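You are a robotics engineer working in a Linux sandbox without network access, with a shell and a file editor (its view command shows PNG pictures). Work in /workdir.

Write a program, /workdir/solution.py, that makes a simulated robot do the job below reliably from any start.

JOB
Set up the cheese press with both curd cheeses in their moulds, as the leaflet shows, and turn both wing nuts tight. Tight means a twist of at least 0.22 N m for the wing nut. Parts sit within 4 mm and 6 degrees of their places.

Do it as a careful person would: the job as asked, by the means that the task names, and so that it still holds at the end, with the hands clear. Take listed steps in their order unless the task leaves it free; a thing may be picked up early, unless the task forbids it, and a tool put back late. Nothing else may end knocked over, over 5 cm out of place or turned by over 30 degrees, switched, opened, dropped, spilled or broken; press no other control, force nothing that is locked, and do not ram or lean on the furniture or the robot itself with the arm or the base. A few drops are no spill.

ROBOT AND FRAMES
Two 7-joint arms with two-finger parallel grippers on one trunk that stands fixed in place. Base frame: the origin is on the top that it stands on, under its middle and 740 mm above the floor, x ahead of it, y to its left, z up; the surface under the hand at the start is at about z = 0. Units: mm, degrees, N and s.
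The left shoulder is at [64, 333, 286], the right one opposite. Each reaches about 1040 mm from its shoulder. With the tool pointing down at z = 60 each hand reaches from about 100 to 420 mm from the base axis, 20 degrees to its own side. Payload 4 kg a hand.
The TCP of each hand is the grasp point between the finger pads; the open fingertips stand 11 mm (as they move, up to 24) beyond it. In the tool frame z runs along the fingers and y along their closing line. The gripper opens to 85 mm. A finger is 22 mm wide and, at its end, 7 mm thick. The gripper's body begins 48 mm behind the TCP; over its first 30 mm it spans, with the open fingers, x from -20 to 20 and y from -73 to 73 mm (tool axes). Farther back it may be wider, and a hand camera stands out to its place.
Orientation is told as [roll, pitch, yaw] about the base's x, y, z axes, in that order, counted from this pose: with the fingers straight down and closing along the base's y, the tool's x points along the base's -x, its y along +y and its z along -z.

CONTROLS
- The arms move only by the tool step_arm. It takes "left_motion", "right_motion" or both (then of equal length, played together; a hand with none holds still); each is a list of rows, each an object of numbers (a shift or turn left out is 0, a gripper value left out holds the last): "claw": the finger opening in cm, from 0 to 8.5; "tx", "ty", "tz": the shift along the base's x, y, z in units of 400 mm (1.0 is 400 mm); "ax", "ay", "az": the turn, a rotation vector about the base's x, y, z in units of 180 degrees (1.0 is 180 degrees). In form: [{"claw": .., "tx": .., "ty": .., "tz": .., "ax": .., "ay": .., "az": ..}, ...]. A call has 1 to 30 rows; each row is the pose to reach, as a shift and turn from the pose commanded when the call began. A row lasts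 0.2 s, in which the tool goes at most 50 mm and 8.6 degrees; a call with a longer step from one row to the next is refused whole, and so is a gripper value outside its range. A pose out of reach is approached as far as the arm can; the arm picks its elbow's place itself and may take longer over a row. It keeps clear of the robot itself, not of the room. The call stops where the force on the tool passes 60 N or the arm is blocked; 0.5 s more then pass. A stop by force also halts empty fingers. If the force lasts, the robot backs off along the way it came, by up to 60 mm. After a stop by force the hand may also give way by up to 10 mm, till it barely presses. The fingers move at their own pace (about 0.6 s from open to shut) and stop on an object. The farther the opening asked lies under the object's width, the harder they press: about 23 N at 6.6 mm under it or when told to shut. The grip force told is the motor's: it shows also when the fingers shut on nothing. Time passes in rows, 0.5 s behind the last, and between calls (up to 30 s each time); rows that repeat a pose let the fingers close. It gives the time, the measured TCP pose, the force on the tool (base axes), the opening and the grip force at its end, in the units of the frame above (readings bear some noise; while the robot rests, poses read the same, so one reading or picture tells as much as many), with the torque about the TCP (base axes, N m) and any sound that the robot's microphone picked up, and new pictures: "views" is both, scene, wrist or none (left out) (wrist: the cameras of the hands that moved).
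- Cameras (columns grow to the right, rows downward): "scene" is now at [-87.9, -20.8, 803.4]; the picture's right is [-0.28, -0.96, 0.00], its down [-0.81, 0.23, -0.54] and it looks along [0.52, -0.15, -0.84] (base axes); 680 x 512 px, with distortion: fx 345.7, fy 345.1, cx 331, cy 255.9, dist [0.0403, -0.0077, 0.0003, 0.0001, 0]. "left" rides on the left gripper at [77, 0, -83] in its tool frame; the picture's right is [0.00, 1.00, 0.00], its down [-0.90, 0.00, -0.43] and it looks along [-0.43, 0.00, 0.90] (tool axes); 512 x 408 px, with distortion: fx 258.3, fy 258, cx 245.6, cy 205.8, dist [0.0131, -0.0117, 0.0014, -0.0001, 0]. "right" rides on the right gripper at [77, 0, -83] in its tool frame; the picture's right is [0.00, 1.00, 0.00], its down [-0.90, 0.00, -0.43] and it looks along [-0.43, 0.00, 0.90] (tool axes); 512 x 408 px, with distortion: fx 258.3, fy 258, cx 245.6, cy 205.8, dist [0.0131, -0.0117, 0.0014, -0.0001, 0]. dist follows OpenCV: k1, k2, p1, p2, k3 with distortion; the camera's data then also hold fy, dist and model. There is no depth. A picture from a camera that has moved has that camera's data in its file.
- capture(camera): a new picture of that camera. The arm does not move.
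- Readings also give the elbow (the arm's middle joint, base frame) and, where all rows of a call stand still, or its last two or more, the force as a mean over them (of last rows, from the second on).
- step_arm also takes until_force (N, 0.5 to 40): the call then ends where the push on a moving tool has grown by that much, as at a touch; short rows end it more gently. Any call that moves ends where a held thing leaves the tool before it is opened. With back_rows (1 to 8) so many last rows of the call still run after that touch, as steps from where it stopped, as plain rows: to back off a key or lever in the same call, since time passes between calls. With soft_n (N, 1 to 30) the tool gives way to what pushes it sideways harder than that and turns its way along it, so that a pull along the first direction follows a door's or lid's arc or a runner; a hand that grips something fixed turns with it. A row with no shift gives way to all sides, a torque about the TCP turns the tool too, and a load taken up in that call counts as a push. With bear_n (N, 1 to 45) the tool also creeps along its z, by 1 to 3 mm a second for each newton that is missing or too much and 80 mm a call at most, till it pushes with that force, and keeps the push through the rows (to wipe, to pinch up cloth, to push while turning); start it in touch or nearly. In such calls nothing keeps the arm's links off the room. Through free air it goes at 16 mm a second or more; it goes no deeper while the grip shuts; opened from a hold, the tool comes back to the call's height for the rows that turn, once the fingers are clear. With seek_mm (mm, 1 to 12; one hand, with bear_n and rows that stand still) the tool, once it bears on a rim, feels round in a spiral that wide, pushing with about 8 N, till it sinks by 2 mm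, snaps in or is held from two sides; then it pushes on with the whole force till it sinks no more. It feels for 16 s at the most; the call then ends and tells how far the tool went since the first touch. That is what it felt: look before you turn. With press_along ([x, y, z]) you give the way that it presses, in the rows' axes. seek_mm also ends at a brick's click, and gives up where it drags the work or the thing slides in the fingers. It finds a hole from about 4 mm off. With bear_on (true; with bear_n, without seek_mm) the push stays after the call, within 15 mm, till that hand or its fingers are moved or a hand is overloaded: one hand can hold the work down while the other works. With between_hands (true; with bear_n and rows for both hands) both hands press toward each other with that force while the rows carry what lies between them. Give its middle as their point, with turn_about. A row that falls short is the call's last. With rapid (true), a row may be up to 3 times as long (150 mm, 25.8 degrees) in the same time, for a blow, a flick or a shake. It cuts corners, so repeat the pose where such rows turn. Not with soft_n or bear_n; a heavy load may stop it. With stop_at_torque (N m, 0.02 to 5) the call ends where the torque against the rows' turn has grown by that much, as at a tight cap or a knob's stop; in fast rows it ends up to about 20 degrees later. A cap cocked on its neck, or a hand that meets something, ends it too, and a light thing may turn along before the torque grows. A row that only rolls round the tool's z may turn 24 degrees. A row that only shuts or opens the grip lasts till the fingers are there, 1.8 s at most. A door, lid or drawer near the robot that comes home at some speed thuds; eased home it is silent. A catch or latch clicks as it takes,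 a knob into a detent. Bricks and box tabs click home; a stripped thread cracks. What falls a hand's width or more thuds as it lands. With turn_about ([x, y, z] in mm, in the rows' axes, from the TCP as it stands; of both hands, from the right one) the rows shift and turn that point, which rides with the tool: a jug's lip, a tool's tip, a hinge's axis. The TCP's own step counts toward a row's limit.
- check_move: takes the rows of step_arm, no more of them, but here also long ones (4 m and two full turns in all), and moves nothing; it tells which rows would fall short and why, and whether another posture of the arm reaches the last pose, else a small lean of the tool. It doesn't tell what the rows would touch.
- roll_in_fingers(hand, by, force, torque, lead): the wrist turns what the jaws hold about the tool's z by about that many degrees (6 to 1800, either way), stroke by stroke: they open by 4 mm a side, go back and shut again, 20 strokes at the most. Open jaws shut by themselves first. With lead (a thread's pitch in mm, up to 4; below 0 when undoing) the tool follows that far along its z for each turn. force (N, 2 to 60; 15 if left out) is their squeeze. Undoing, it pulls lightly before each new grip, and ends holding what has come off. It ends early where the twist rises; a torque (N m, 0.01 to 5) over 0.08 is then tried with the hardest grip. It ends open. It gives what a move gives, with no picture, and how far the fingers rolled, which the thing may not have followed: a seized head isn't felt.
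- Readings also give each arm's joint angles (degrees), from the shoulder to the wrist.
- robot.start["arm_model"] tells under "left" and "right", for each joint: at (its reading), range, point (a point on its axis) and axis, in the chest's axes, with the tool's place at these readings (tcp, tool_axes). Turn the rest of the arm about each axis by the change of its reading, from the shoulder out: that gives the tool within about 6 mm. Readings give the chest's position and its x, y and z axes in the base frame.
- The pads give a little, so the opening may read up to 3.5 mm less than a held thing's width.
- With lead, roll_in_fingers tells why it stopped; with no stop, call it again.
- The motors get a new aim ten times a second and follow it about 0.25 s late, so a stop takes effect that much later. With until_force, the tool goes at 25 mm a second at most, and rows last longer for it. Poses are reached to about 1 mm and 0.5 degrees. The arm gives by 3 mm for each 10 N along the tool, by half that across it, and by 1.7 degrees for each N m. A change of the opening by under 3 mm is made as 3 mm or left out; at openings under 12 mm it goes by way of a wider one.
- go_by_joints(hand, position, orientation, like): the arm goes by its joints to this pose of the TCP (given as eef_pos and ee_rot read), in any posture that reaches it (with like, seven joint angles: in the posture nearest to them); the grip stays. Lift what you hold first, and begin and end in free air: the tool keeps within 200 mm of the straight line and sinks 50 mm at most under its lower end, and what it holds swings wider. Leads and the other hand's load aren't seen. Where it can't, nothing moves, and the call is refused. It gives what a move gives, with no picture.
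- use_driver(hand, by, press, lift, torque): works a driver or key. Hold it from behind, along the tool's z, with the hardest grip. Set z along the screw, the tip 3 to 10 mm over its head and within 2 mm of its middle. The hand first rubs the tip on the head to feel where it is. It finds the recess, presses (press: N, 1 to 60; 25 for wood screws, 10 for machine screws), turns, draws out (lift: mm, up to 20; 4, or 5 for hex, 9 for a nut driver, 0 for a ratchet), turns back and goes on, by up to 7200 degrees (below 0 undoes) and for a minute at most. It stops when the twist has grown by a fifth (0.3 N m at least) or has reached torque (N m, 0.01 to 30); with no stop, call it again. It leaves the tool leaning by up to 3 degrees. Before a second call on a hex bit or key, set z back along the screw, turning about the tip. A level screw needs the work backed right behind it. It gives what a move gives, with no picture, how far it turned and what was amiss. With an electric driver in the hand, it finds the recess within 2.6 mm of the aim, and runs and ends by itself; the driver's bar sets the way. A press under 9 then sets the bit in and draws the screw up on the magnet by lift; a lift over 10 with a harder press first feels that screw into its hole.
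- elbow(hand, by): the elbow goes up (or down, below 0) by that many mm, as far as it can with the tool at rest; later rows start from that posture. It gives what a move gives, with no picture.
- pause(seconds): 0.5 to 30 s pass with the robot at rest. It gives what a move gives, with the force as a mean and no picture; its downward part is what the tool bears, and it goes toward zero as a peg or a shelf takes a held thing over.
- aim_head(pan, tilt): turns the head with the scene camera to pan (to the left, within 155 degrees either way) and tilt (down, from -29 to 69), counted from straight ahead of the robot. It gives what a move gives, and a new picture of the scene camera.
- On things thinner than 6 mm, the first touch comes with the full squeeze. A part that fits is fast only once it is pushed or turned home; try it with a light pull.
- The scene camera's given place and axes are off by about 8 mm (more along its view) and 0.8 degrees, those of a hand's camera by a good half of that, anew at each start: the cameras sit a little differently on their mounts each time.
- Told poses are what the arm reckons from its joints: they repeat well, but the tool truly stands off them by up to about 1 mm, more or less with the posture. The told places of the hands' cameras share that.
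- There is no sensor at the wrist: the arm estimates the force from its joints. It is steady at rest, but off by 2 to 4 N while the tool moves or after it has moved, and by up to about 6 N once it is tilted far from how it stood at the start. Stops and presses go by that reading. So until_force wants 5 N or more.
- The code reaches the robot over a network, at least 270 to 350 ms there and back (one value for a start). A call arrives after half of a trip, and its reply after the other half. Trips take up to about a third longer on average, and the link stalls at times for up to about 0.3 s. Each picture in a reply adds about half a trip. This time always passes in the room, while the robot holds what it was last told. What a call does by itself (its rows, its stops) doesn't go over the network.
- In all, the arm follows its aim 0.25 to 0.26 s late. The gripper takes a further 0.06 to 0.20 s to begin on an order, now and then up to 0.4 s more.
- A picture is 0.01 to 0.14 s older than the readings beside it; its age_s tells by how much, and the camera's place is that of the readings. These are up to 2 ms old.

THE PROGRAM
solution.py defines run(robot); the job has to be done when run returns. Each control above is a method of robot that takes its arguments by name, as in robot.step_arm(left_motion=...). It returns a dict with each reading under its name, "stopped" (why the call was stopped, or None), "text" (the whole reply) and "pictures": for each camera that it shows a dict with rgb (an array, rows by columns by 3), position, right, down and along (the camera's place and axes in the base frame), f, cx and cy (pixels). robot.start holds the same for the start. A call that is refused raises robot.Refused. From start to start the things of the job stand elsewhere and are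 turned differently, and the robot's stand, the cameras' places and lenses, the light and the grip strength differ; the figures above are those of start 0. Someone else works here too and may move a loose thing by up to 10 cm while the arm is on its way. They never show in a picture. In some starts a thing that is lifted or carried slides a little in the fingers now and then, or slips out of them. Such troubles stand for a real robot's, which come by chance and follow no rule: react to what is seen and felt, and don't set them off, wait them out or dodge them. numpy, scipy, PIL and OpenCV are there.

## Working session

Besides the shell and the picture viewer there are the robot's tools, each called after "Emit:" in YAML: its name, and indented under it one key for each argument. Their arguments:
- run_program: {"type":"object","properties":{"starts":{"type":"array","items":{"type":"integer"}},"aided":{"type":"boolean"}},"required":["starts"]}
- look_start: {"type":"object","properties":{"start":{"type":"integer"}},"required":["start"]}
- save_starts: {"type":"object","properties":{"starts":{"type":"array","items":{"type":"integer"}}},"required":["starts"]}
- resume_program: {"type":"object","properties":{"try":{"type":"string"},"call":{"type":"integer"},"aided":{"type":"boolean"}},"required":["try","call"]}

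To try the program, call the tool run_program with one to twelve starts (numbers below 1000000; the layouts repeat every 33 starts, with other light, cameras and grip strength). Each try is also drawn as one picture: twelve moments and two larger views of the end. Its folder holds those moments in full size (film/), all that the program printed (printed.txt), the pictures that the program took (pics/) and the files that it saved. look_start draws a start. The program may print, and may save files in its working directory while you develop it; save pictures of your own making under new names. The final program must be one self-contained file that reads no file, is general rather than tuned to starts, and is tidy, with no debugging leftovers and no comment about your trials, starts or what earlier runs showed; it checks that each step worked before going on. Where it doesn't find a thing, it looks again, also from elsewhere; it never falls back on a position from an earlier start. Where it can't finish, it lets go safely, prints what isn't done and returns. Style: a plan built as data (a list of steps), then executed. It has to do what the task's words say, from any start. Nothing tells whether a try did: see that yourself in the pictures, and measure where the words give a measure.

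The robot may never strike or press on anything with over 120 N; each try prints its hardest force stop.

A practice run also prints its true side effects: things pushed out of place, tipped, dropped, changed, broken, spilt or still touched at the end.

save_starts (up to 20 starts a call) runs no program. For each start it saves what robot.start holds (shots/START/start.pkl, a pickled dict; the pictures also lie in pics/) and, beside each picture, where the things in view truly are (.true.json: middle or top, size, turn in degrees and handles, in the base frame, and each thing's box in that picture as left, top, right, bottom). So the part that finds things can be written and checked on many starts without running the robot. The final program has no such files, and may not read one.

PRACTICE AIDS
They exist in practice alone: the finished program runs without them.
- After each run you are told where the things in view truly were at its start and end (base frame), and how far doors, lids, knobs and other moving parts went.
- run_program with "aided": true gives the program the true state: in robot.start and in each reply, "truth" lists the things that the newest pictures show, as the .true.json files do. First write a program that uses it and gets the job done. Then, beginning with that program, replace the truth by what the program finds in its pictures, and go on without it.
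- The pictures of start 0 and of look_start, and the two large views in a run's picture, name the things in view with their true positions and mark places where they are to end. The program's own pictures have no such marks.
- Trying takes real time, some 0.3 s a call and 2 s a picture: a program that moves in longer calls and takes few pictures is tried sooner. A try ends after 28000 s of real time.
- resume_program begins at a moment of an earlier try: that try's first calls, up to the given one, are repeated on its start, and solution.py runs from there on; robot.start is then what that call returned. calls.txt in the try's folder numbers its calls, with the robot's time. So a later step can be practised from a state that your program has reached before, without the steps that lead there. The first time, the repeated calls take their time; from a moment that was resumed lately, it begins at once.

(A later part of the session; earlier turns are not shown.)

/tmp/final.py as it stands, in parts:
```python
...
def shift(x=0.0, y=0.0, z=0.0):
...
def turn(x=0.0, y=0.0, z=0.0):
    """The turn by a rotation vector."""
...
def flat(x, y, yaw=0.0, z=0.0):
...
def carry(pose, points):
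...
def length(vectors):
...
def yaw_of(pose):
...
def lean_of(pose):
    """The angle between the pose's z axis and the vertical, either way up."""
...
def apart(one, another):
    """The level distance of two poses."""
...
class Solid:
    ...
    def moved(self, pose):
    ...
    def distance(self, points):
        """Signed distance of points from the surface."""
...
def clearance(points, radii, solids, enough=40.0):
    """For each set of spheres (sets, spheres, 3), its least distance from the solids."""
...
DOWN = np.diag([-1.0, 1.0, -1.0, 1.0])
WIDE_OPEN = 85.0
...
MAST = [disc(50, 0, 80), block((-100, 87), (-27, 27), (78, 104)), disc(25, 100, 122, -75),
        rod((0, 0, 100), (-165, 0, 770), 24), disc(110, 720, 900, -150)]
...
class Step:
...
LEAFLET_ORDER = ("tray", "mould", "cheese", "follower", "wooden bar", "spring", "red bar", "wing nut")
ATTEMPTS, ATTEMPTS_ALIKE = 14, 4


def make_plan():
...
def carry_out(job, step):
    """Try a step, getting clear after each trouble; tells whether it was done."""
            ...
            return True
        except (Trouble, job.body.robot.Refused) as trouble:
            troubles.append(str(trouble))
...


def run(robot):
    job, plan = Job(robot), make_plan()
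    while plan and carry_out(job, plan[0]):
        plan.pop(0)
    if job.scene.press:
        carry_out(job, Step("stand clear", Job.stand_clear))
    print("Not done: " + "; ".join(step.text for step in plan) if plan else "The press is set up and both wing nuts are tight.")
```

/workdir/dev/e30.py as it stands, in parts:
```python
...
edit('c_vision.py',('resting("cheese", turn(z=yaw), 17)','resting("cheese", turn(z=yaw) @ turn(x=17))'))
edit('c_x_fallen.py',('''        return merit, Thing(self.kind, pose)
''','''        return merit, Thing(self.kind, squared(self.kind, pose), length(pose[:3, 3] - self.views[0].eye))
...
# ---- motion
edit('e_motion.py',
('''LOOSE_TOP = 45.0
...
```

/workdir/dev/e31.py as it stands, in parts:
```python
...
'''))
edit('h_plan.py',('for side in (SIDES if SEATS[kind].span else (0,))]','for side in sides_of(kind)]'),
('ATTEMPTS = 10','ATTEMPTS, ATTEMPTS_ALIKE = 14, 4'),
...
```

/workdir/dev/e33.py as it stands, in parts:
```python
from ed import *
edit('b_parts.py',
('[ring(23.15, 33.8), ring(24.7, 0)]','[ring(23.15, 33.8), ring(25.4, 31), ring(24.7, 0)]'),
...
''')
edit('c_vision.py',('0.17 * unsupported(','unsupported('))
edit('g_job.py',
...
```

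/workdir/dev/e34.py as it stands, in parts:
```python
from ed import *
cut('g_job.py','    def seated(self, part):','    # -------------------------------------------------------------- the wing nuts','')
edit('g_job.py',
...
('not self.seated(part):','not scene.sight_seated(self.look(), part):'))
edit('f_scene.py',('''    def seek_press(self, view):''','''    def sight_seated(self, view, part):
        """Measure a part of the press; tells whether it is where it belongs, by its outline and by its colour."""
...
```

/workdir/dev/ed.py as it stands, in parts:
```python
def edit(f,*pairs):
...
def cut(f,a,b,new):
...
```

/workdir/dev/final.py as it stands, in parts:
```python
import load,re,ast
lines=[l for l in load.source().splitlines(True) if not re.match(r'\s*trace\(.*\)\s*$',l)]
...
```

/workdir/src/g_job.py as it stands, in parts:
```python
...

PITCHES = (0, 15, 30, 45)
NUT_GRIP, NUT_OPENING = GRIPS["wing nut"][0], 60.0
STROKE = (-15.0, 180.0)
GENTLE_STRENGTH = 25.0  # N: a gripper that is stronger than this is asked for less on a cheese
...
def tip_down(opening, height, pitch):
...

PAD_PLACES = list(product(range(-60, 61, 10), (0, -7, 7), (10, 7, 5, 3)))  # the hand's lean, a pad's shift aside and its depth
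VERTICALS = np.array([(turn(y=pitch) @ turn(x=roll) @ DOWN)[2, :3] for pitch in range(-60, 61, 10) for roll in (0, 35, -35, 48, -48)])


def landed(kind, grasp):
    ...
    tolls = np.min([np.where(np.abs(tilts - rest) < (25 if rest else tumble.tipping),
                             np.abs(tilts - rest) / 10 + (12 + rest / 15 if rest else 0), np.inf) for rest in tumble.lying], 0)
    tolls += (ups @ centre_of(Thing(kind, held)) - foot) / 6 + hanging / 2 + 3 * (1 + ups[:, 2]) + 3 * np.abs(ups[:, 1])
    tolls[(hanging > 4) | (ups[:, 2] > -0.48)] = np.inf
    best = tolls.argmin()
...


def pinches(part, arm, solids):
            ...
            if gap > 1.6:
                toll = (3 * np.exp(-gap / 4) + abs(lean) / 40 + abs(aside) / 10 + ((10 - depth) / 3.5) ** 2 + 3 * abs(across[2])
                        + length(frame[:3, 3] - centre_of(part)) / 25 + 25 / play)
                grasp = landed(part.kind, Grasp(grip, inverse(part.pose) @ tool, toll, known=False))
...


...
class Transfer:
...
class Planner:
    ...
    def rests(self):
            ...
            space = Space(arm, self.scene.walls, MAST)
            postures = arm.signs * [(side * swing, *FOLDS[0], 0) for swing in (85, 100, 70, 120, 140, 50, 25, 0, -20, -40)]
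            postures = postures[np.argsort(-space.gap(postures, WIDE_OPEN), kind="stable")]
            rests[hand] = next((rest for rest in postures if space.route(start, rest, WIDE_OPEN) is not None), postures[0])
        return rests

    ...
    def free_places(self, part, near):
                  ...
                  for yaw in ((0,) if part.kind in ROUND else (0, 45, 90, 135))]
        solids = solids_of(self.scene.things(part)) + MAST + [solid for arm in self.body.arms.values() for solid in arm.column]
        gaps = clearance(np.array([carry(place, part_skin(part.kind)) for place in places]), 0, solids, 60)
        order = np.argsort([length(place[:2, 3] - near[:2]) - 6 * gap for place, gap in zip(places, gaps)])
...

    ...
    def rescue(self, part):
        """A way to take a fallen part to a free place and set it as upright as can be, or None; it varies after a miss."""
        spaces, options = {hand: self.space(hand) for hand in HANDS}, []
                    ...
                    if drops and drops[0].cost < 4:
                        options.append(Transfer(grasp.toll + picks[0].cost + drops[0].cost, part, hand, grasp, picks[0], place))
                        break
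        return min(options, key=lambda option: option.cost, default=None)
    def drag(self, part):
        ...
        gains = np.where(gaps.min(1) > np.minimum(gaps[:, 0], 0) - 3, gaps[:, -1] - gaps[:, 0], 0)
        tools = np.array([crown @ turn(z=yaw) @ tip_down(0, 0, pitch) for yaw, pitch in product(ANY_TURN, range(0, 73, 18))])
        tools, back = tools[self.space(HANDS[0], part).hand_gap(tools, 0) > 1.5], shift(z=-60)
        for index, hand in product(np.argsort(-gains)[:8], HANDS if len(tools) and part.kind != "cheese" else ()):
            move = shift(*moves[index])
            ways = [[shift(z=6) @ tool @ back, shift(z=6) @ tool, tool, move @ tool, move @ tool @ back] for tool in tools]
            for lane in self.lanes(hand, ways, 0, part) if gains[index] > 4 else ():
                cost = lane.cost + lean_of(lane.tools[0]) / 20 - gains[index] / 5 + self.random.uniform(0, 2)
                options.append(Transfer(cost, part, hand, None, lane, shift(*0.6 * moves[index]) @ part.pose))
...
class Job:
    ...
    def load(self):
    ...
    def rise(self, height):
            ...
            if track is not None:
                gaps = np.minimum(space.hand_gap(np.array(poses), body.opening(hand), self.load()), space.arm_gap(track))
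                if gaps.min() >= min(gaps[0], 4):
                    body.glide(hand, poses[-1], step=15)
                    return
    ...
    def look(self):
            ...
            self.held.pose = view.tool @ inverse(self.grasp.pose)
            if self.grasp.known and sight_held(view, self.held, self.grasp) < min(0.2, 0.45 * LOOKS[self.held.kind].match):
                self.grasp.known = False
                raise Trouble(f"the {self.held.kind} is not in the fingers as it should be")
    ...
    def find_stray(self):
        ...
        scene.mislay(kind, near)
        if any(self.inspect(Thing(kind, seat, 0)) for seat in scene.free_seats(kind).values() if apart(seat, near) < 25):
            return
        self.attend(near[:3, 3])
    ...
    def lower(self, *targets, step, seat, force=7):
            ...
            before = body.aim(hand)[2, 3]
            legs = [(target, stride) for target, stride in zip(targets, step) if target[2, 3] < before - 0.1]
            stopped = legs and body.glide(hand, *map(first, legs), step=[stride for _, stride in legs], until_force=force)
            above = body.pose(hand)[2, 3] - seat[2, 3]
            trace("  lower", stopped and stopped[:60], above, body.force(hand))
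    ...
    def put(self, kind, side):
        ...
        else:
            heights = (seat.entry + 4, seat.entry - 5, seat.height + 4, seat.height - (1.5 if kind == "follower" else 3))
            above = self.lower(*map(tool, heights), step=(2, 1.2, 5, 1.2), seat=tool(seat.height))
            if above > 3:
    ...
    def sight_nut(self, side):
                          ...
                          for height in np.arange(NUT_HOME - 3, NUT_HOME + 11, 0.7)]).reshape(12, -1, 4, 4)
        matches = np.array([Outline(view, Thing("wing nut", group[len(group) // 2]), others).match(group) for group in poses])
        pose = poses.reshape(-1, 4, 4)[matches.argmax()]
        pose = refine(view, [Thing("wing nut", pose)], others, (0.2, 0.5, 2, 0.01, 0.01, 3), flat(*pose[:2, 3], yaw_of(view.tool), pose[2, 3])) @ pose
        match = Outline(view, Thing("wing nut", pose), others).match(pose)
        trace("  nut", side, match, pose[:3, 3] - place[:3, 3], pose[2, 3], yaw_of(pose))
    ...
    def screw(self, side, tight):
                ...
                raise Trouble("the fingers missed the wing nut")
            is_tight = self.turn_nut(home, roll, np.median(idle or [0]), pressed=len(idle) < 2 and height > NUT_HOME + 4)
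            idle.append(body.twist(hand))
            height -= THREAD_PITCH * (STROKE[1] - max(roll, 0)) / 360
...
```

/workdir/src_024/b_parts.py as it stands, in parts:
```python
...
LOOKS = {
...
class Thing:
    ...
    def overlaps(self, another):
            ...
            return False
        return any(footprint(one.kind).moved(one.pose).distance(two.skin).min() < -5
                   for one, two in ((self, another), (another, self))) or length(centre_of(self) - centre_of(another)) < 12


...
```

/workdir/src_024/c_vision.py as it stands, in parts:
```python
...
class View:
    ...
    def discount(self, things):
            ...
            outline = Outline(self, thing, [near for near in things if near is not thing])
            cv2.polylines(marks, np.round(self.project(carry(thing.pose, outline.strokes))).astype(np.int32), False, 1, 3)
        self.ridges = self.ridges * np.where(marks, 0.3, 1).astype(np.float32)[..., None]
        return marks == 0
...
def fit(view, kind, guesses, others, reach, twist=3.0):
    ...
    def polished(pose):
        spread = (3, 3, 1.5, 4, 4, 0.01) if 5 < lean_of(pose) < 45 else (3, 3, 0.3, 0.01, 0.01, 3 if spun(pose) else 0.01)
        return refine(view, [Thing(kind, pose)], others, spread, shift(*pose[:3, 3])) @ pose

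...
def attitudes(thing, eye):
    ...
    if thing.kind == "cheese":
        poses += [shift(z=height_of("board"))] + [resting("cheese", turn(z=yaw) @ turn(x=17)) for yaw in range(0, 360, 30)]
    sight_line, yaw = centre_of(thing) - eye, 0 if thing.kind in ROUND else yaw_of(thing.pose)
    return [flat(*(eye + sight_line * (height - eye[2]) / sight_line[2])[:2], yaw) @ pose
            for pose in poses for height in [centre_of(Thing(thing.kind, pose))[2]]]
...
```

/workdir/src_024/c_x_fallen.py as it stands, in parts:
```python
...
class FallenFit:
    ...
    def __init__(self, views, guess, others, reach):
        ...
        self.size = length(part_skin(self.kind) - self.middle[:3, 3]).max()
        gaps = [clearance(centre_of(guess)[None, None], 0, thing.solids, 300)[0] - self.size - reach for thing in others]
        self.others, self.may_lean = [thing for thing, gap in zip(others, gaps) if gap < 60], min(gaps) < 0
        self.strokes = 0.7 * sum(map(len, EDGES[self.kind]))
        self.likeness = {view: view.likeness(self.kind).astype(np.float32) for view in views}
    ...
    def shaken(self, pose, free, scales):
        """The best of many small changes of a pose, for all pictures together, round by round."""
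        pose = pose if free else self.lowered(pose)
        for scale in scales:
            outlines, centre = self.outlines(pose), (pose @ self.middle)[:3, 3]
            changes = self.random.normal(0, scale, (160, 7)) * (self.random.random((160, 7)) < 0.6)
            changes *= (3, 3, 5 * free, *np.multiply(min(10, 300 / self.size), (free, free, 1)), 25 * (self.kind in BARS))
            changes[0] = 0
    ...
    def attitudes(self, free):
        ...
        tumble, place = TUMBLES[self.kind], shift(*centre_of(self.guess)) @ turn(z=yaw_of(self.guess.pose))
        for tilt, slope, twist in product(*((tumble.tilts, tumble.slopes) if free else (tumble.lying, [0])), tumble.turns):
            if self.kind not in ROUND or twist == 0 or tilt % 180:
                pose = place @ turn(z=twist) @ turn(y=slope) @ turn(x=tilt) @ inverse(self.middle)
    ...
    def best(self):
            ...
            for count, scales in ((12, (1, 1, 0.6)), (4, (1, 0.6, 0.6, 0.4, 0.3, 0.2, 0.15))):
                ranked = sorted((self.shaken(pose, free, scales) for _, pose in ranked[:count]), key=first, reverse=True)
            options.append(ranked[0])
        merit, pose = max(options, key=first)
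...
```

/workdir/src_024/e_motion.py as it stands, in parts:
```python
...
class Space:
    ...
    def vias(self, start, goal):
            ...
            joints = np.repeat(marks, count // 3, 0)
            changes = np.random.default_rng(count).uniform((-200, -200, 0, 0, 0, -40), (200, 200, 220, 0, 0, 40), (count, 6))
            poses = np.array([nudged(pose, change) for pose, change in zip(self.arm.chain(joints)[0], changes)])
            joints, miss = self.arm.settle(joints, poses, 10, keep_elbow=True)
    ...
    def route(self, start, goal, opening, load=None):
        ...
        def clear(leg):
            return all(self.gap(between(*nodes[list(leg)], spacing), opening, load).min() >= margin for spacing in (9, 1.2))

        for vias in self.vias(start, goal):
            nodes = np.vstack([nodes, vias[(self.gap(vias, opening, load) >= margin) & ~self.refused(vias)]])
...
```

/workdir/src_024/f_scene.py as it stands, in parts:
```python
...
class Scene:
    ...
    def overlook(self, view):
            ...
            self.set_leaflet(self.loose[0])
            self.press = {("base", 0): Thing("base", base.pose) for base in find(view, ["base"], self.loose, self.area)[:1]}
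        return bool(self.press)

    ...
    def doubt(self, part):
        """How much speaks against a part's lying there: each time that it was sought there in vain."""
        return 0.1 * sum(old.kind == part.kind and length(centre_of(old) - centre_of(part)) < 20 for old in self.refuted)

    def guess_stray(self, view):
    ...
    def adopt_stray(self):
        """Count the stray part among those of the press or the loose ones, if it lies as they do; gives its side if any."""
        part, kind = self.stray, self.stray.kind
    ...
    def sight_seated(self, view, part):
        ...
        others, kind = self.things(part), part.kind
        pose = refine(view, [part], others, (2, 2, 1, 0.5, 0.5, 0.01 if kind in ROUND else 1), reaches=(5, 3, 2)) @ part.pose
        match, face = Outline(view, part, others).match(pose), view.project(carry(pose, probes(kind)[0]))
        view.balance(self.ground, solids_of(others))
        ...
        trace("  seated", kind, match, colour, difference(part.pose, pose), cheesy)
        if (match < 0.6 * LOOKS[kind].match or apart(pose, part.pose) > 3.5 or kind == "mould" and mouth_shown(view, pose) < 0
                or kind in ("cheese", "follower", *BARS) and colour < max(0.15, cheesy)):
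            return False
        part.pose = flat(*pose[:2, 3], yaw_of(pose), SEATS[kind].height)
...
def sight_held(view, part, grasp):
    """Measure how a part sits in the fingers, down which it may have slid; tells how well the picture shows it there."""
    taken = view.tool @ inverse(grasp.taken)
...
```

```bash
cd /workdir/dev; python3 - <<'E'
from ed import *
edit('b_parts.py',("""        return any(footprint(one.kind).moved(one.pose).distance(two.skin).min() < -5
                   for one, two in ((self, another), (another, self))) or length(centre_of(self) - centre_of(another)) < 12
""","""        return length(centre_of(self) - centre_of(another)) < 12 or any(
            footprint(one.kind).moved(one.pose).distance(two.skin).min() < -5
            for one, two in ((self, another), (another, self)))
"""))
edit('c_vision.py',("""            cv2.polylines(marks, np.round(self.project(carry(thing.pose, outline.strokes))).astype(np.int32), False, 1, 3)
""","""            pixels = self.project(carry(thing.pose, outline.strokes))
            cv2.polylines(marks, np.round(pixels).astype(np.int32), False, 1, 3)
"""),
("""        spread = (3, 3, 1.5, 4, 4, 0.01) if 5 < lean_of(pose) < 45 else (3, 3, 0.3, 0.01, 0.01, 3 if spun(pose) else 0.01)
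""","""        leaning = 5 < lean_of(pose) < 45
        spread = (3, 3, 1.5, 4, 4, 0.01) if leaning else (3, 3, 0.3, 0.01, 0.01, 3 if spun(pose) else 0.01)
"""),
("""        poses += [shift(z=height_of("board"))] + [resting("cheese", turn(z=yaw) @ turn(x=17)) for yaw in range(0, 360, 30)]
""","""        poses += [shift(z=height_of("board"))]
        poses += [resting("cheese", turn(z=yaw) @ turn(x=17)) for yaw in range(0, 360, 30)]
"""))
edit('c_x_fallen.py',("""        gaps = [clearance(centre_of(guess)[None, None], 0, thing.solids, 300)[0] - self.size - reach for thing in others]
""","""        gaps = [clearance(centre_of(guess)[None, None], 0, thing.solids, 300)[0] - self.size - reach
                for thing in others]
"""),
("""        pose = pose if free else self.lowered(pose)
        for scale""","""        pose, spin = pose if free else self.lowered(pose), min(10, 300 / self.size)
        for scale"""),
("""*np.multiply(min(10, 300 / self.size), (free, free, 1)), 25""","""spin * free, spin * free, spin, 25"""),
("""        for tilt, slope, twist in product(*((tumble.tilts, tumble.slopes) if free else (tumble.lying, [0])), tumble.turns):
""","""        tilts, slopes = (tumble.tilts, tumble.slopes) if free else (tumble.lying, [0])
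        for tilt, slope, twist in product(tilts, slopes, tumble.turns):
"""),
("""                ranked = sorted((self.shaken(pose, free, scales) for _, pose in ranked[:count]), key=first, reverse=True)
""","""                ranked = [self.shaken(pose, free, scales) for _, pose in ranked[:count]]
                ranked.sort(key=first, reverse=True)
"""))
edit('e_motion.py',("""            changes = np.random.default_rng(count).uniform((-200, -200, 0, 0, 0, -40), (200, 200, 220, 0, 0, 40), (count, 6))
""","""            low, high = (-200, -200, 0, 0, 0, -40), (200, 200, 220, 0, 0, 40)
            changes = np.random.default_rng(count).uniform(low, high, (count, 6))
"""),
("""            return all(self.gap(between(*nodes[list(leg)], spacing), opening, load).min() >= margin for spacing in (9, 1.2))
""","""            return all(self.gap(between(*nodes[list(leg)], spacing), opening, load).min() >= margin
                       for spacing in (9, 1.2))
"""))
edit('f_scene.py',("""            self.press = {("base", 0): Thing("base", base.pose) for base in find(view, ["base"], self.loose, self.area)[:1]}
""","""            for base in find(view, ["base"], self.loose, self.area)[:1]:
                self.press["base", 0] = Thing("base", base.pose)
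"""),
("""        return 0.1 * sum(old.kind == part.kind and length(centre_of(old) - centre_of(part)) < 20 for old in self.refuted)
""","""        return 0.1 * sum(length(centre_of(old) - centre_of(part)) < 20 for old in self.refuted if old.kind == part.kind)
"""),
("""Count the stray part among those of the press or the loose ones, if it lies as they do; gives its side if any.""","""Count the stray part as seated or as loose, if it lies as such parts do; gives its side if it is seated."""),
("""        pose = refine(view, [part], others, (2, 2, 1, 0.5, 0.5, 0.01 if kind in ROUND else 1), reaches=(5, 3, 2)) @ part.pose
""","""        spread = (2, 2, 1, 0.5, 0.5, 0.01 if kind in ROUND else 1)
        pose = refine(view, [part], others, spread, reaches=(5, 3, 2)) @ part.pose
"""),
("""> 3.5 or kind == "mould" and mouth_shown(view, pose) < 0
""","""> 3.5
                or kind == "mould" and mouth_shown(view, pose) < 0
"""),
("""Measure how a part sits in the fingers, down which it may have slid; tells how well the picture shows it there.""","""Measure how a part sits in the fingers, down which it may have slid; tells how well the picture shows it."""))
edit('g_job.py',("""PAD_PLACES = list(product(range(-60, 61, 10), (0, -7, 7), (10, 7, 5, 3)))  # the hand's lean, a pad's shift aside and its depth
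VERTICALS = np.array([(turn(y=pitch) @ turn(x=roll) @ DOWN)[2, :3] for pitch in range(-60, 61, 10) for roll in (0, 35, -35, 48, -48)])
""","""PAD_PLACES = list(product(range(-60, 61, 10), (0, -7, 7), (10, 7, 5, 3)))   # lean, shift aside and depth
VERTICALS = np.array([(turn(y=pitch) @ turn(x=roll) @ DOWN)[2, :3]
                      for pitch, roll in product(range(-60, 61, 10), (0, 35, -35, 48, -48))])
"""),
("""if rest else 0), np.inf) for rest in tumble.lying], 0)
""","""if rest else 0), np.inf)
                    for rest in tumble.lying], 0)
"""),
("""((10 - depth) / 3.5) ** 2 + 3 * abs(across[2])
                        + length""","""((10 - depth) / 3.5) ** 2
                        + 3 * abs(across[2]) + length"""),
("""            postures = arm.signs * [(side * swing, *FOLDS[0], 0) for swing in (85, 100, 70, 120, 140, 50, 25, 0, -20, -40)]
""","""            postures = arm.signs * [(side * swing, *FOLDS[0], 0) for swing in REST_SWINGS]
"""),
("""PITCHES = (0, 15, 30, 45)
""","""PITCHES = (0, 15, 30, 45)
REST_SWINGS = (85, 100, 70, 120, 140, 50, 25, 0, -20, -40)
"""),
("""            rests[hand] = next((rest for rest in postures if space.route(start, rest, WIDE_OPEN) is not None), postures[0])
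""","""            reached = (posture for posture in postures if space.route(start, posture, WIDE_OPEN) is not None)
            rests[hand] = next(reached, postures[0])
"""),
("""        solids = solids_of(self.scene.things(part)) + MAST + [solid for arm in self.body.arms.values() for solid in arm.column]
""","""        columns = [solid for arm in self.body.arms.values() for solid in arm.column]
        solids = solids_of(self.scene.things(part)) + MAST + columns
"""),
("""A way to take a fallen part to a free place and set it as upright as can be, or None; it varies after a miss.""","""A way to set a fallen part on a free place as upright as can be, or None; it varies after a miss."""),
("""                        options.append(Transfer(grasp.toll + picks[0].cost + drops[0].cost, part, hand, grasp, picks[0], place))
""","""                        cost = grasp.toll + picks[0].cost + drops[0].cost
                        options.append(Transfer(cost, part, hand, grasp, picks[0], place))
"""),
("""tip_down(0, 0, pitch) for yaw, pitch in product(ANY_TURN, range(0, 73, 18))])
""","""tip_down(0, 0, pitch)
                          for yaw, pitch in product(ANY_TURN, range(0, 73, 18))])
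"""),
("""move @ tool @ back] for tool in tools]
""","""move @ tool @ back]
                    for tool in tools]
"""),
("""body.opening(hand), self.load()), space.arm_gap(track))
""","""body.opening(hand), self.load()),
                                  space.arm_gap(track))
"""),
("""            if self.grasp.known and sight_held(view, self.held, self.grasp) < min(0.2, 0.45 * LOOKS[self.held.kind].match):
""","""            least = min(0.2, 0.45 * LOOKS[self.held.kind].match)
            if self.grasp.known and sight_held(view, self.held, self.grasp) < least:
"""),
("""        if any(self.inspect(Thing(kind, seat, 0)) for seat in scene.free_seats(kind).values() if apart(seat, near) < 25):
""","""        seats = [seat for seat in scene.free_seats(kind).values() if apart(seat, near) < 25]
        if any(self.inspect(Thing(kind, seat, 0)) for seat in seats):
"""),
("""            legs = [(target, stride) for target, stride in zip(targets, step) if target[2, 3] < before - 0.1]
            stopped = legs and body.glide(hand, *map(first, legs), step=[stride for _, stride in legs], until_force=force)
""","""            left = [target for target in targets if target[2, 3] < before - 0.1]
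            stopped = left and body.glide(hand, *left, step=step[-len(left):], until_force=force)
"""),
("""            heights = (seat.entry + 4, seat.entry - 5, seat.height + 4, seat.height - (1.5 if kind == "follower" else 3))
""","""            lowest = seat.height - (1.5 if kind == "follower" else 3)
            heights = (seat.entry + 4, seat.entry - 5, seat.height + 4, lowest)
"""),
("""others).match(group) for group in poses])
""","""others).match(group)
                            for group in poses])
"""),
("""        pose = refine(view, [Thing("wing nut", pose)], others, (0.2, 0.5, 2, 0.01, 0.01, 3), flat(*pose[:2, 3], yaw_of(view.tool), pose[2, 3])) @ pose
""","""        frame = flat(*pose[:2, 3], yaw_of(view.tool), pose[2, 3])
        pose = refine(view, [Thing("wing nut", pose)], others, (0.2, 0.5, 2, 0.01, 0.01, 3), frame) @ pose
"""),
("""            is_tight = self.turn_nut(home, roll, np.median(idle or [0]), pressed=len(idle) < 2 and height > NUT_HOME + 4)
""","""            pressed = len(idle) < 2 and height > NUT_HOME + 4
            is_tight = self.turn_nut(home, roll, np.median(idle or [0]), pressed)
"""))
E
grep -n "self.lower(" ../src/g_job.py; python3 - <<'E'
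import load; S=load.load()
for k,s in S.SEATS.items(): print(k,s.entry+4,s.entry-5,s.height+4,s.height-3)
E
```

```text
584:        beside = self.lower(shift(z=20) @ goal, goal, step=(4, 4), seat=goal, force=8) < 3
616:        self.lower(shift(z=4) @ goal, shift(z=-2) @ goal, step=(4, 1.2), seat=goal, force=6)
630:        self.lower(shift(z=-12) @ touch, step=(1.2,), seat=touch, force=6)
729:            above = self.lower(tool(seat.entry + 4), goal, step=(2, 1.5), seat=goal)
733:            above = self.lower(*map(tool, heights), step=(2, 1.2, 5, 1.2), seat=tool(seat.height))
tray 38 29 28 21
mould 46 37 32 25
cheese 80 71 36 29
follower 80 71 70 63
wooden bar 165.0 156.0 97.5 90.5
spring 165.0 156.0 113.5 106.5
red bar 165.0 156.0 137.5 130.5
wing nut 165.0 156.0 157.5 150.5
```

```bash
cd /workdir/dev; python3 - <<'E'
from ed import *
edit('g_job.py',("""            left = [target for target in targets if target[2, 3] < before - 0.1]
            stopped = left and body.glide(hand, *left, step=step[-len(left):], until_force=force)
""","""            below = [target for target in targets if target[2, 3] < before - 0.1]
            stopped = below and body.glide(hand, *below, step=step[-len(below):], until_force=force)
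"""),
("""            heights = (seat.entry + 4, seat.entry - 5, seat.height + 4, lowest)
""","""            heights = sorted((seat.entry + 4, seat.entry - 5, seat.height + 4, lowest), reverse=True)
"""))
edit('h_plan.py',("except (Trouble, job.body.robot.Refused) as trouble:","except (Trouble, job.body.robot.Refused, ValueError) as trouble:"))
cut('h_plan.py','def run(robot):',None,'''def run(robot):
    job, plan = Job(robot), make_plan()
    while plan and carry_out(job, plan[0]):
        plan.pop(0)
    if job.scene.press and not carry_out(job, LAST_STEP):
        plan.append(LAST_STEP)
    if plan:
        print("Not done: " + "; ".join(step.text for step in plan))
    else:
        print("The press is set up and both wing nuts are tight.")
''')
edit('h_plan.py',("ATTEMPTS, ATTEMPTS_ALIKE = 14, 4\n","LAST_STEP = Step(\"stand clear\", Job.stand_clear)   # taken also where the job cannot be finished\nATTEMPTS, ATTEMPTS_ALIKE = 14, 4\n"))
E
python3 final.py /tmp/final.py; python3 unused.py /tmp/final.py; python3 dry.py 3; cat drops3.py | sed -n 20,60p; sed -i "s/^ODDS=.*/ODDS={'tray':0,'mould':1,'cheese':1,'follower':1,'wooden bar':1,'red bar':1,'wing nut':1,'spring':1}/" drops4.py
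```

```text
2467 lines; over 120: 0 max 120
3 ok [-85, -85] 41s path 5206
    body.play(hand,rows,[w.asked if i<max(at,0) else w.width+8 for i in range(len(rows))])
    trace('DROP',kind,rows[min(max(at,0)+2,len(rows)-1)][:3,3],lean_of(rows[max(at,0)]))
    return rows[min(max(at,0)+2,len(rows)-1)][:3,3]

_travel,_put,_adopt=Job.travel,Job.put,Scene.adopt_stray
D=dict(now=None,done=set())
ODDS={'tray':.5,'mould':.7,'cheese':.4,'follower':.5,'wooden bar':.5,'spring':.7,'red bar':.5,'wing nut':.7}
def put(self,kind,side):
    D.setdefault('rng',np.random.default_rng(int(abs(self.body.robot.start['left_eef_pos'][0])*10)))
    if (kind,side) not in D['done']:
        D['done'].add((kind,side)); D['now']=(kind,side) if D['rng'].random()<ODDS[kind] else None
    _put(self,kind,side)
def travel(self,hand,joints):
    import sys
    if D['now'] and self.held and sys._getframe(1).f_code.co_name=='put':
        kind,side=D['now']; D['now']=None; fling(self,kind,side,D['rng']); raise Trouble('flung')
    _travel(self,hand,joints)
def adopt(self):
    part=self.stray; T=[t for t in JOB.body.readings.get('truth') or [] if NAMES[t['name']]==part.kind]
    if T:
        t=min(T,key=lambda t:length(centre_of(part)-t['centre'])); trace('  truly',np.array(t['centre']),t['tilt'],'error',centre_of(part)-t['centre'])
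    side=_adopt(self); trace('  adopted' if not self.stray else '  odd',side); return side
Scene.adopt_stray=adopt

def drill(job,kind,side):
    rng=D.setdefault('rng',np.random.default_rng(int(abs(job.body.robot.start['left_eef_pos'][0])*10)))
    if not D['now']:
        for _ in range(6):
            if not job.held: job.fetch(kind,side)
        D['now']=True; fling(job,kind,side,rng); job.recover()
    for _ in range(6):
        if job.scene.stray: job.retrieve()
    D['now']=None
_plan=make_plan
def make_plan(): return _plan()[:6]+[Step('drill '+k,drill,(k,1)) for k in ['wing nut']*6+['mould']*2+['spring']*2]
```

```bash
cd /workdir/dev; python3 load.py drops4
```

```text
(no output)
```

Emit:
run_program:
  starts: [120,111,125,148,129]
  aided: true

```text
start 120: the program ran to its end; ended at 2810 s after 899 calls; force stops 0; side effects: gal yoke was dropped, not set down; gal curd1 was dropped, not set down; gal press bar was dropped, not set down; gal curd0 was dropped, not set down; picture: runs/026_start120/film.png
truly, at the start (base frame, mm): cheese press base middle [375.0, -136.0, 80.0], turned 175.0 degrees; whey tray middle [298.0, 205.0, 9.0], turned 0.0 degrees; wooden press bar middle [295.0, -366.0, 8.0], turned -106.0 degrees; red top bar middle [545.0, -393.0, 6.0], turned -101.0 degrees; cheese mould middle [469.0, 156.0, 24.0], turned -78.0 degrees; curd cheese middle [415.0, -432.0, 27.0], turned -49.0 degrees; wooden follower middle [560.0, 297.0, 14.0], turned 137.0 degrees; press spring middle [445.0, -497.0, 12.0], turned 135.0 degrees; cheese mould middle [558.0, 20.0, 24.0], turned 152.0 degrees; curd cheese middle [649.0, -434.0, 17.0], turned -167.0 degrees; wooden follower middle [405.0, 19.0, 14.0], turned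 147.0 degrees; press spring middle [401.0, -526.0, 12.0], turned 73.0 degrees; wing nut middle [468.0, 264.0, 9.0], turned -84.0 degrees; wing nut middle [543.0, 181.0, 9.0], turned 139.0 degrees; cheese press leaflet middle [749.0, -74.0, 133.0], turned -90.0 degrees; curd board middle [400.0, -365.0, 5.0], turned -90.0 degrees
truly, at the end (base frame, mm): cheese press base middle [376.0, -136.0, 80.0], turned 175.0 degrees; whey tray middle [374.0, -136.0, 33.0], turned -5.0 degrees; wooden press bar middle [376.0, -136.0, 102.0], turned 174.0 degrees; red top bar middle [377.0, -136.0, 140.0], turned -5.0 degrees; cheese mould middle [335.0, -134.0, 52.0], turned -170.0 degrees; wooden follower middle [336.0, -134.0, 80.0], turned 62.0 degrees; cheese mould middle [415.0, -138.0, 52.0], turned 94.0 degrees; curd cheese middle [415.0, -140.0, 49.0], turned 160.0 degrees; wooden follower middle [416.0, -137.0, 80.0], turned -91.0 degrees; wing nut middle [477.0, -146.0, 154.0], turned -127.0 degrees; wing nut middle [274.0, -127.0, 155.0], turned 56.0 degrees
drill cheese: the cheese has left the fingers
The press is set up and both wing nuts are tight.

start 111: the program ran to its end; ended at 2409 s after 798 calls; force stops 0; side effects: none; picture: runs/026_start111/film.png
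truly, at the start (base frame, mm): cheese press base middle [342.0, -89.0, 80.0], turned -172.0 degrees; whey tray middle [430.0, 165.0, 9.0], turned -92.0 degrees; wooden press bar middle [484.0, -401.0, 8.0], turned -92.0 degrees; red top bar middle [555.0, -403.0, 6.0], turned 89.0 degrees; cheese mould middle [580.0, -76.0, 24.0], turned -139.0 degrees; curd cheese middle [705.0, -388.0, 17.0], turned 66.0 degrees; wooden follower middle [693.0, 281.0, 14.0], turned -133.0 degrees; press spring middle [271.0, -311.0, 12.0], turned -30.0 degrees; cheese mould middle [535.0, 180.0, 24.0], turned 104.0 degrees; curd cheese middle [491.0, -627.0, 17.0], turned 149.0 degrees; wooden follower middle [670.0, 179.0, 14.0], turned 15.0 degrees; press spring middle [236.0, -427.0, 12.0], turned 176.0 degrees; wing nut middle [339.0, 390.0, 9.0], turned 118.0 degrees; wing nut middle [347.0, 190.0, 9.0], turned -84.0 degrees; curd board middle [400.0, -365.0, 5.0], turned -90.0 degrees; cheese press leaflet middle [750.0, -87.0, 133.0], turned -92.0 degrees
truly, at the end (base frame, mm): cheese press base middle [342.0, -89.0, 80.0], turned -172.0 degrees; whey tray middle [342.0, -89.0, 33.0], turned -172.0 degrees; wooden press bar middle [342.0, -89.0, 102.0], turned 8.0 degrees; red top bar middle [341.0, -90.0, 140.0], turned -172.0 degrees; cheese mould middle [382.0, -84.0, 52.0], turned -146.0 degrees; wooden follower middle [381.0, -85.0, 80.0], turned -86.0 degrees; cheese mould middle [304.0, -94.0, 52.0], turned 103.0 degrees; wooden follower middle [303.0, -93.0, 80.0], turned 22.0 degrees; wing nut middle [241.0, -103.0, 154.0], turned -172.0 degrees; wing nut middle [443.0, -75.0, 156.0], turned -23.0 degrees
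drill follower: the left arm was stopped: stopped (left hand): the held thing left the tool; the commanded pose is now the measured one
The press is set up and both wing nuts are tight.

start 125: the program ran to its end; ended at 1015 s after 316 calls; force stops 0; side effects: none; picture: runs/026_start125/film.png
truly, at the start (base frame, mm): cheese press base middle [378.0, 117.0, 80.0], turned -135.0 degrees; whey tray middle [724.0, 339.0, 9.0], turned -128.0 degrees; wooden press bar middle [197.0, -162.0, 8.0], turned 41.0 degrees; red top bar middle [251.0, -221.0, 6.0], turned -146.0 degrees; cheese mould middle [429.0, 414.0, 24.0], turned 57.0 degrees; curd cheese middle [435.0, -41.0, 17.0], turned -101.0 degrees; wooden follower middle [388.0, 312.0, 14.0], turned -79.0 degrees; press spring middle [-32.0, -191.0, 12.0], turned -73.0 degrees; cheese mould middle [802.0, 152.0, 24.0], turned -35.0 degrees; curd cheese middle [123.0, -118.0, 27.0], turned -115.0 degrees; wooden follower middle [529.0, 220.0, 14.0], turned -135.0 degrees; press spring middle [223.0, 247.0, 12.0], turned -59.0 degrees; wing nut middle [612.0, 474.0, 9.0], turned -95.0 degrees; wing nut middle [518.0, 85.0, 9.0], turned -37.0 degrees; cheese press leaflet middle [592.0, -101.0, 133.0], turned -134.0 degrees; curd board middle [119.0, -58.0, 5.0], turned -119.0 degrees
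truly, at the end (base frame, mm): cheese press base middle [378.0, 117.0, 80.0], turned -135.0 degrees; whey tray middle [379.0, 116.0, 33.0], turned 45.0 degrees; wooden press bar middle [197.0, -162.0, 8.0], turned 41.0 degrees; red top bar middle [251.0, -221.0, 6.0], turned -146.0 degrees; cheese mould middle [355.0, 83.0, 56.0], turned 49.0 degrees; curd cheese middle [63.0, 48.0, 26.0], turned 47.0 degrees; wooden follower middle [372.0, 316.0, 14.0], turned -81.0 degrees; press spring middle [-32.0, -191.0, 12.0], turned -73.0 degrees; cheese mould middle [407.0, 144.0, 52.0], turned -20.0 degrees; curd cheese middle [143.0, 174.0, 26.0], turned -136.0 degrees; wooden follower middle [530.0, 220.0, 14.0], turned -137.0 degrees; press spring middle [223.0, 247.0, 12.0], turned -59.0 degrees; wing nut middle [612.0, 474.0, 9.0], turned -95.0 degrees; wing nut middle [518.0, 85.0, 9.0], turned -38.0 degrees
drill cheese: no cheese is to be found
set the first cheese in its place: the left arm was stopped: stopped in row 4 (left hand): the held thing left the tool; the commanded pose is now the measured one
set the first cheese in its place: the cheese is not in the fingers as it should be
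set the first cheese in its place: the cheese is not in the fingers as it should be
set the first cheese in its place: the right arm was stopped: stopped in row 4 (right hand): the held thing left the tool; the commanded pose is now the measured one
set the first cheese in its place: the cheese is not in the fingers as it should be
set the first cheese in its place: the cheese is not in the fingers as it should be
Not done: set the first cheese in its place; drill cheese; set the second cheese in its place; drill follower; set the first follower in its place; drill follower; set the second follower in its place; drill wooden bar; set the wooden bar in its place; drill spring; set the first spring in its place; drill spring; set the second spring in its place; drill red bar; set the red bar in its place; drill wing nut; set the first wing nut in its place; drill wing nut; set the second wing nut in its place; turn the first wing nut down to the bar; turn the second wing nut tight; turn the first wing nut tight; try the second wing nut again

start 148: the program ran to its end; ended at 2504 s after 776 calls; force stops 0; side effects: none; picture: runs/026_start148/film.png
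truly, at the start (base frame, mm): cheese press base middle [498.0, -111.0, 80.0], turned 150.0 degrees; whey tray middle [234.0, -11.0, 9.0], turned 2.0 degrees; wooden press bar middle [889.0, 83.0, 8.0], turned -175.0 degrees; red top bar middle [913.0, 163.0, 6.0], turned 178.0 degrees; cheese mould middle [37.0, 161.0, 24.0], turned -12.0 degrees; curd cheese middle [806.0, -125.0, 17.0], turned -116.0 degrees; wooden follower middle [230.0, 98.0, 14.0], turned 31.0 degrees; press spring middle [686.0, -136.0, 12.0], turned 124.0 degrees; cheese mould middle [208.0, 280.0, 24.0], turned -84.0 degrees; curd cheese middle [628.0, 136.0, 17.0], turned -16.0 degrees; wooden follower middle [430.0, 161.0, 14.0], turned -55.0 degrees; press spring middle [597.0, 66.0, 12.0], turned -109.0 degrees; wing nut middle [294.0, 275.0, 9.0], turned -46.0 degrees; wing nut middle [275.0, -122.0, 9.0], turned 101.0 degrees; cheese press leaflet middle [601.0, 332.0, 133.0], turned -2.0 degrees
truly, at the end (base frame, mm): cheese press base middle [498.0, -110.0, 80.0], turned 150.0 degrees; whey tray middle [498.0, -111.0, 33.0], turned -30.0 degrees; wooden press bar middle [498.0, -109.0, 102.0], turned 150.0 degrees; red top bar middle [498.0, -109.0, 139.0], turned 150.0 degrees; cheese mould middle [463.0, -91.0, 52.0], turned -102.0 degrees; wooden follower middle [464.0, -92.0, 80.0], turned 15.0 degrees; cheese mould middle [532.0, -131.0, 52.0], turned 164.0 degrees; wooden follower middle [532.0, -131.0, 79.0], turned 18.0 degrees; press spring middle [411.0, -59.0, 122.0], turned -178.0 degrees; wing nut middle [409.0, -60.0, 155.0], turned 12.0 degrees; wing nut middle [586.0, -160.0, 154.0], turned 154.0 degrees; cheese press leaflet middle [601.0, 332.0, 133.0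], turned -2.0 degrees
drill mould: the mould is not where it was
drill cheese: the right arm was stopped: stopped in row 7 (right hand): the held thing left the tool; the commanded pose is now the measured one
drill red bar: the left arm was stopped: stopped in row 4 (left hand): the held thing left the tool; the commanded pose is now the measured one
The press is set up and both wing nuts are tight.

start 129: the program ran to its end; ended at 3203 s after 963 calls; force stops 0; side effects: gal curd1 was dropped, not set down; gal press bar was dropped, not set down; gal curd0 was dropped, not set down; picture: runs/026_start129/film.png
truly, at the start (base frame, mm): cheese press base middle [247.0, -72.0, 80.0], turned -18.0 degrees; whey tray middle [460.0, 162.0, 9.0], turned -58.0 degrees; wooden press bar middle [447.0, -350.0, 8.0], turned -90.0 degrees; red top bar middle [500.0, -317.0, 6.0], turned -87.0 degrees; cheese mould middle [479.0, -17.0, 24.0], turned -11.0 degrees; curd cheese middle [350.0, -333.0, 27.0], turned 102.0 degrees; wooden follower middle [281.0, 302.0, 14.0], turned -125.0 degrees; press spring middle [486.0, -501.0, 12.0], turned -49.0 degrees; cheese mould middle [388.0, 308.0, 24.0], turned 73.0 degrees; curd cheese middle [221.0, -270.0, 17.0], turned 61.0 degrees; wooden follower middle [193.0, 401.0, 14.0], turned 136.0 degrees; press spring middle [270.0, -397.0, 12.0], turned 127.0 degrees; wing nut middle [569.0, 299.0, 9.0], turned 21.0 degrees; wing nut middle [285.0, 155.0, 9.0], turned 140.0 degrees; curd board middle [350.0, -315.0, 5.0], turned -90.0 degrees; cheese press leaflet middle [679.0, -29.0, 133.0], turned -92.0 degrees
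truly, at the end (base frame, mm): cheese press base middle [247.0, -71.0, 80.0], turned -18.0 degrees; whey tray middle [248.0, -71.0, 33.0], turned -17.0 degrees; wooden press bar middle [247.0, -72.0, 102.0], turned -18.0 degrees; red top bar middle [248.0, -71.0, 140.0], turned -18.0 degrees; cheese mould middle [285.0, -82.0, 52.0], turned 77.0 degrees; wooden follower middle [285.0, -80.0, 79.0], turned -146.0 degrees; press spring middle [152.0, -39.0, 123.0], turned 133.0 degrees; cheese mould middle [210.0, -59.0, 52.0], turned -22.0 degrees; wooden follower middle [209.0, -58.0, 80.0], turned 98.0 degrees; press spring middle [343.0, -102.0, 121.0], turned 126.0 degrees; wing nut middle [150.0, -40.0, 156.0], turned 105.0 degrees; wing nut middle [344.0, -103.0, 154.0], turned -63.0 degrees
drill follower: the follower is not where it was
set the wooden bar in its place: the wooden bar jams 25 mm over its seat
drill spring: no hand can take the spring as it lies
drill red bar: the right arm was stopped: stopped in row 4 (right hand): the held thing left the tool; the commanded pose is now the measured one
drill wing nut: the wing nut is not where it was
drill wing nut: the wing nut is not where it was
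drill wing nut: the right arm has no clear way
The press is set up and both wing nuts are tight.
```

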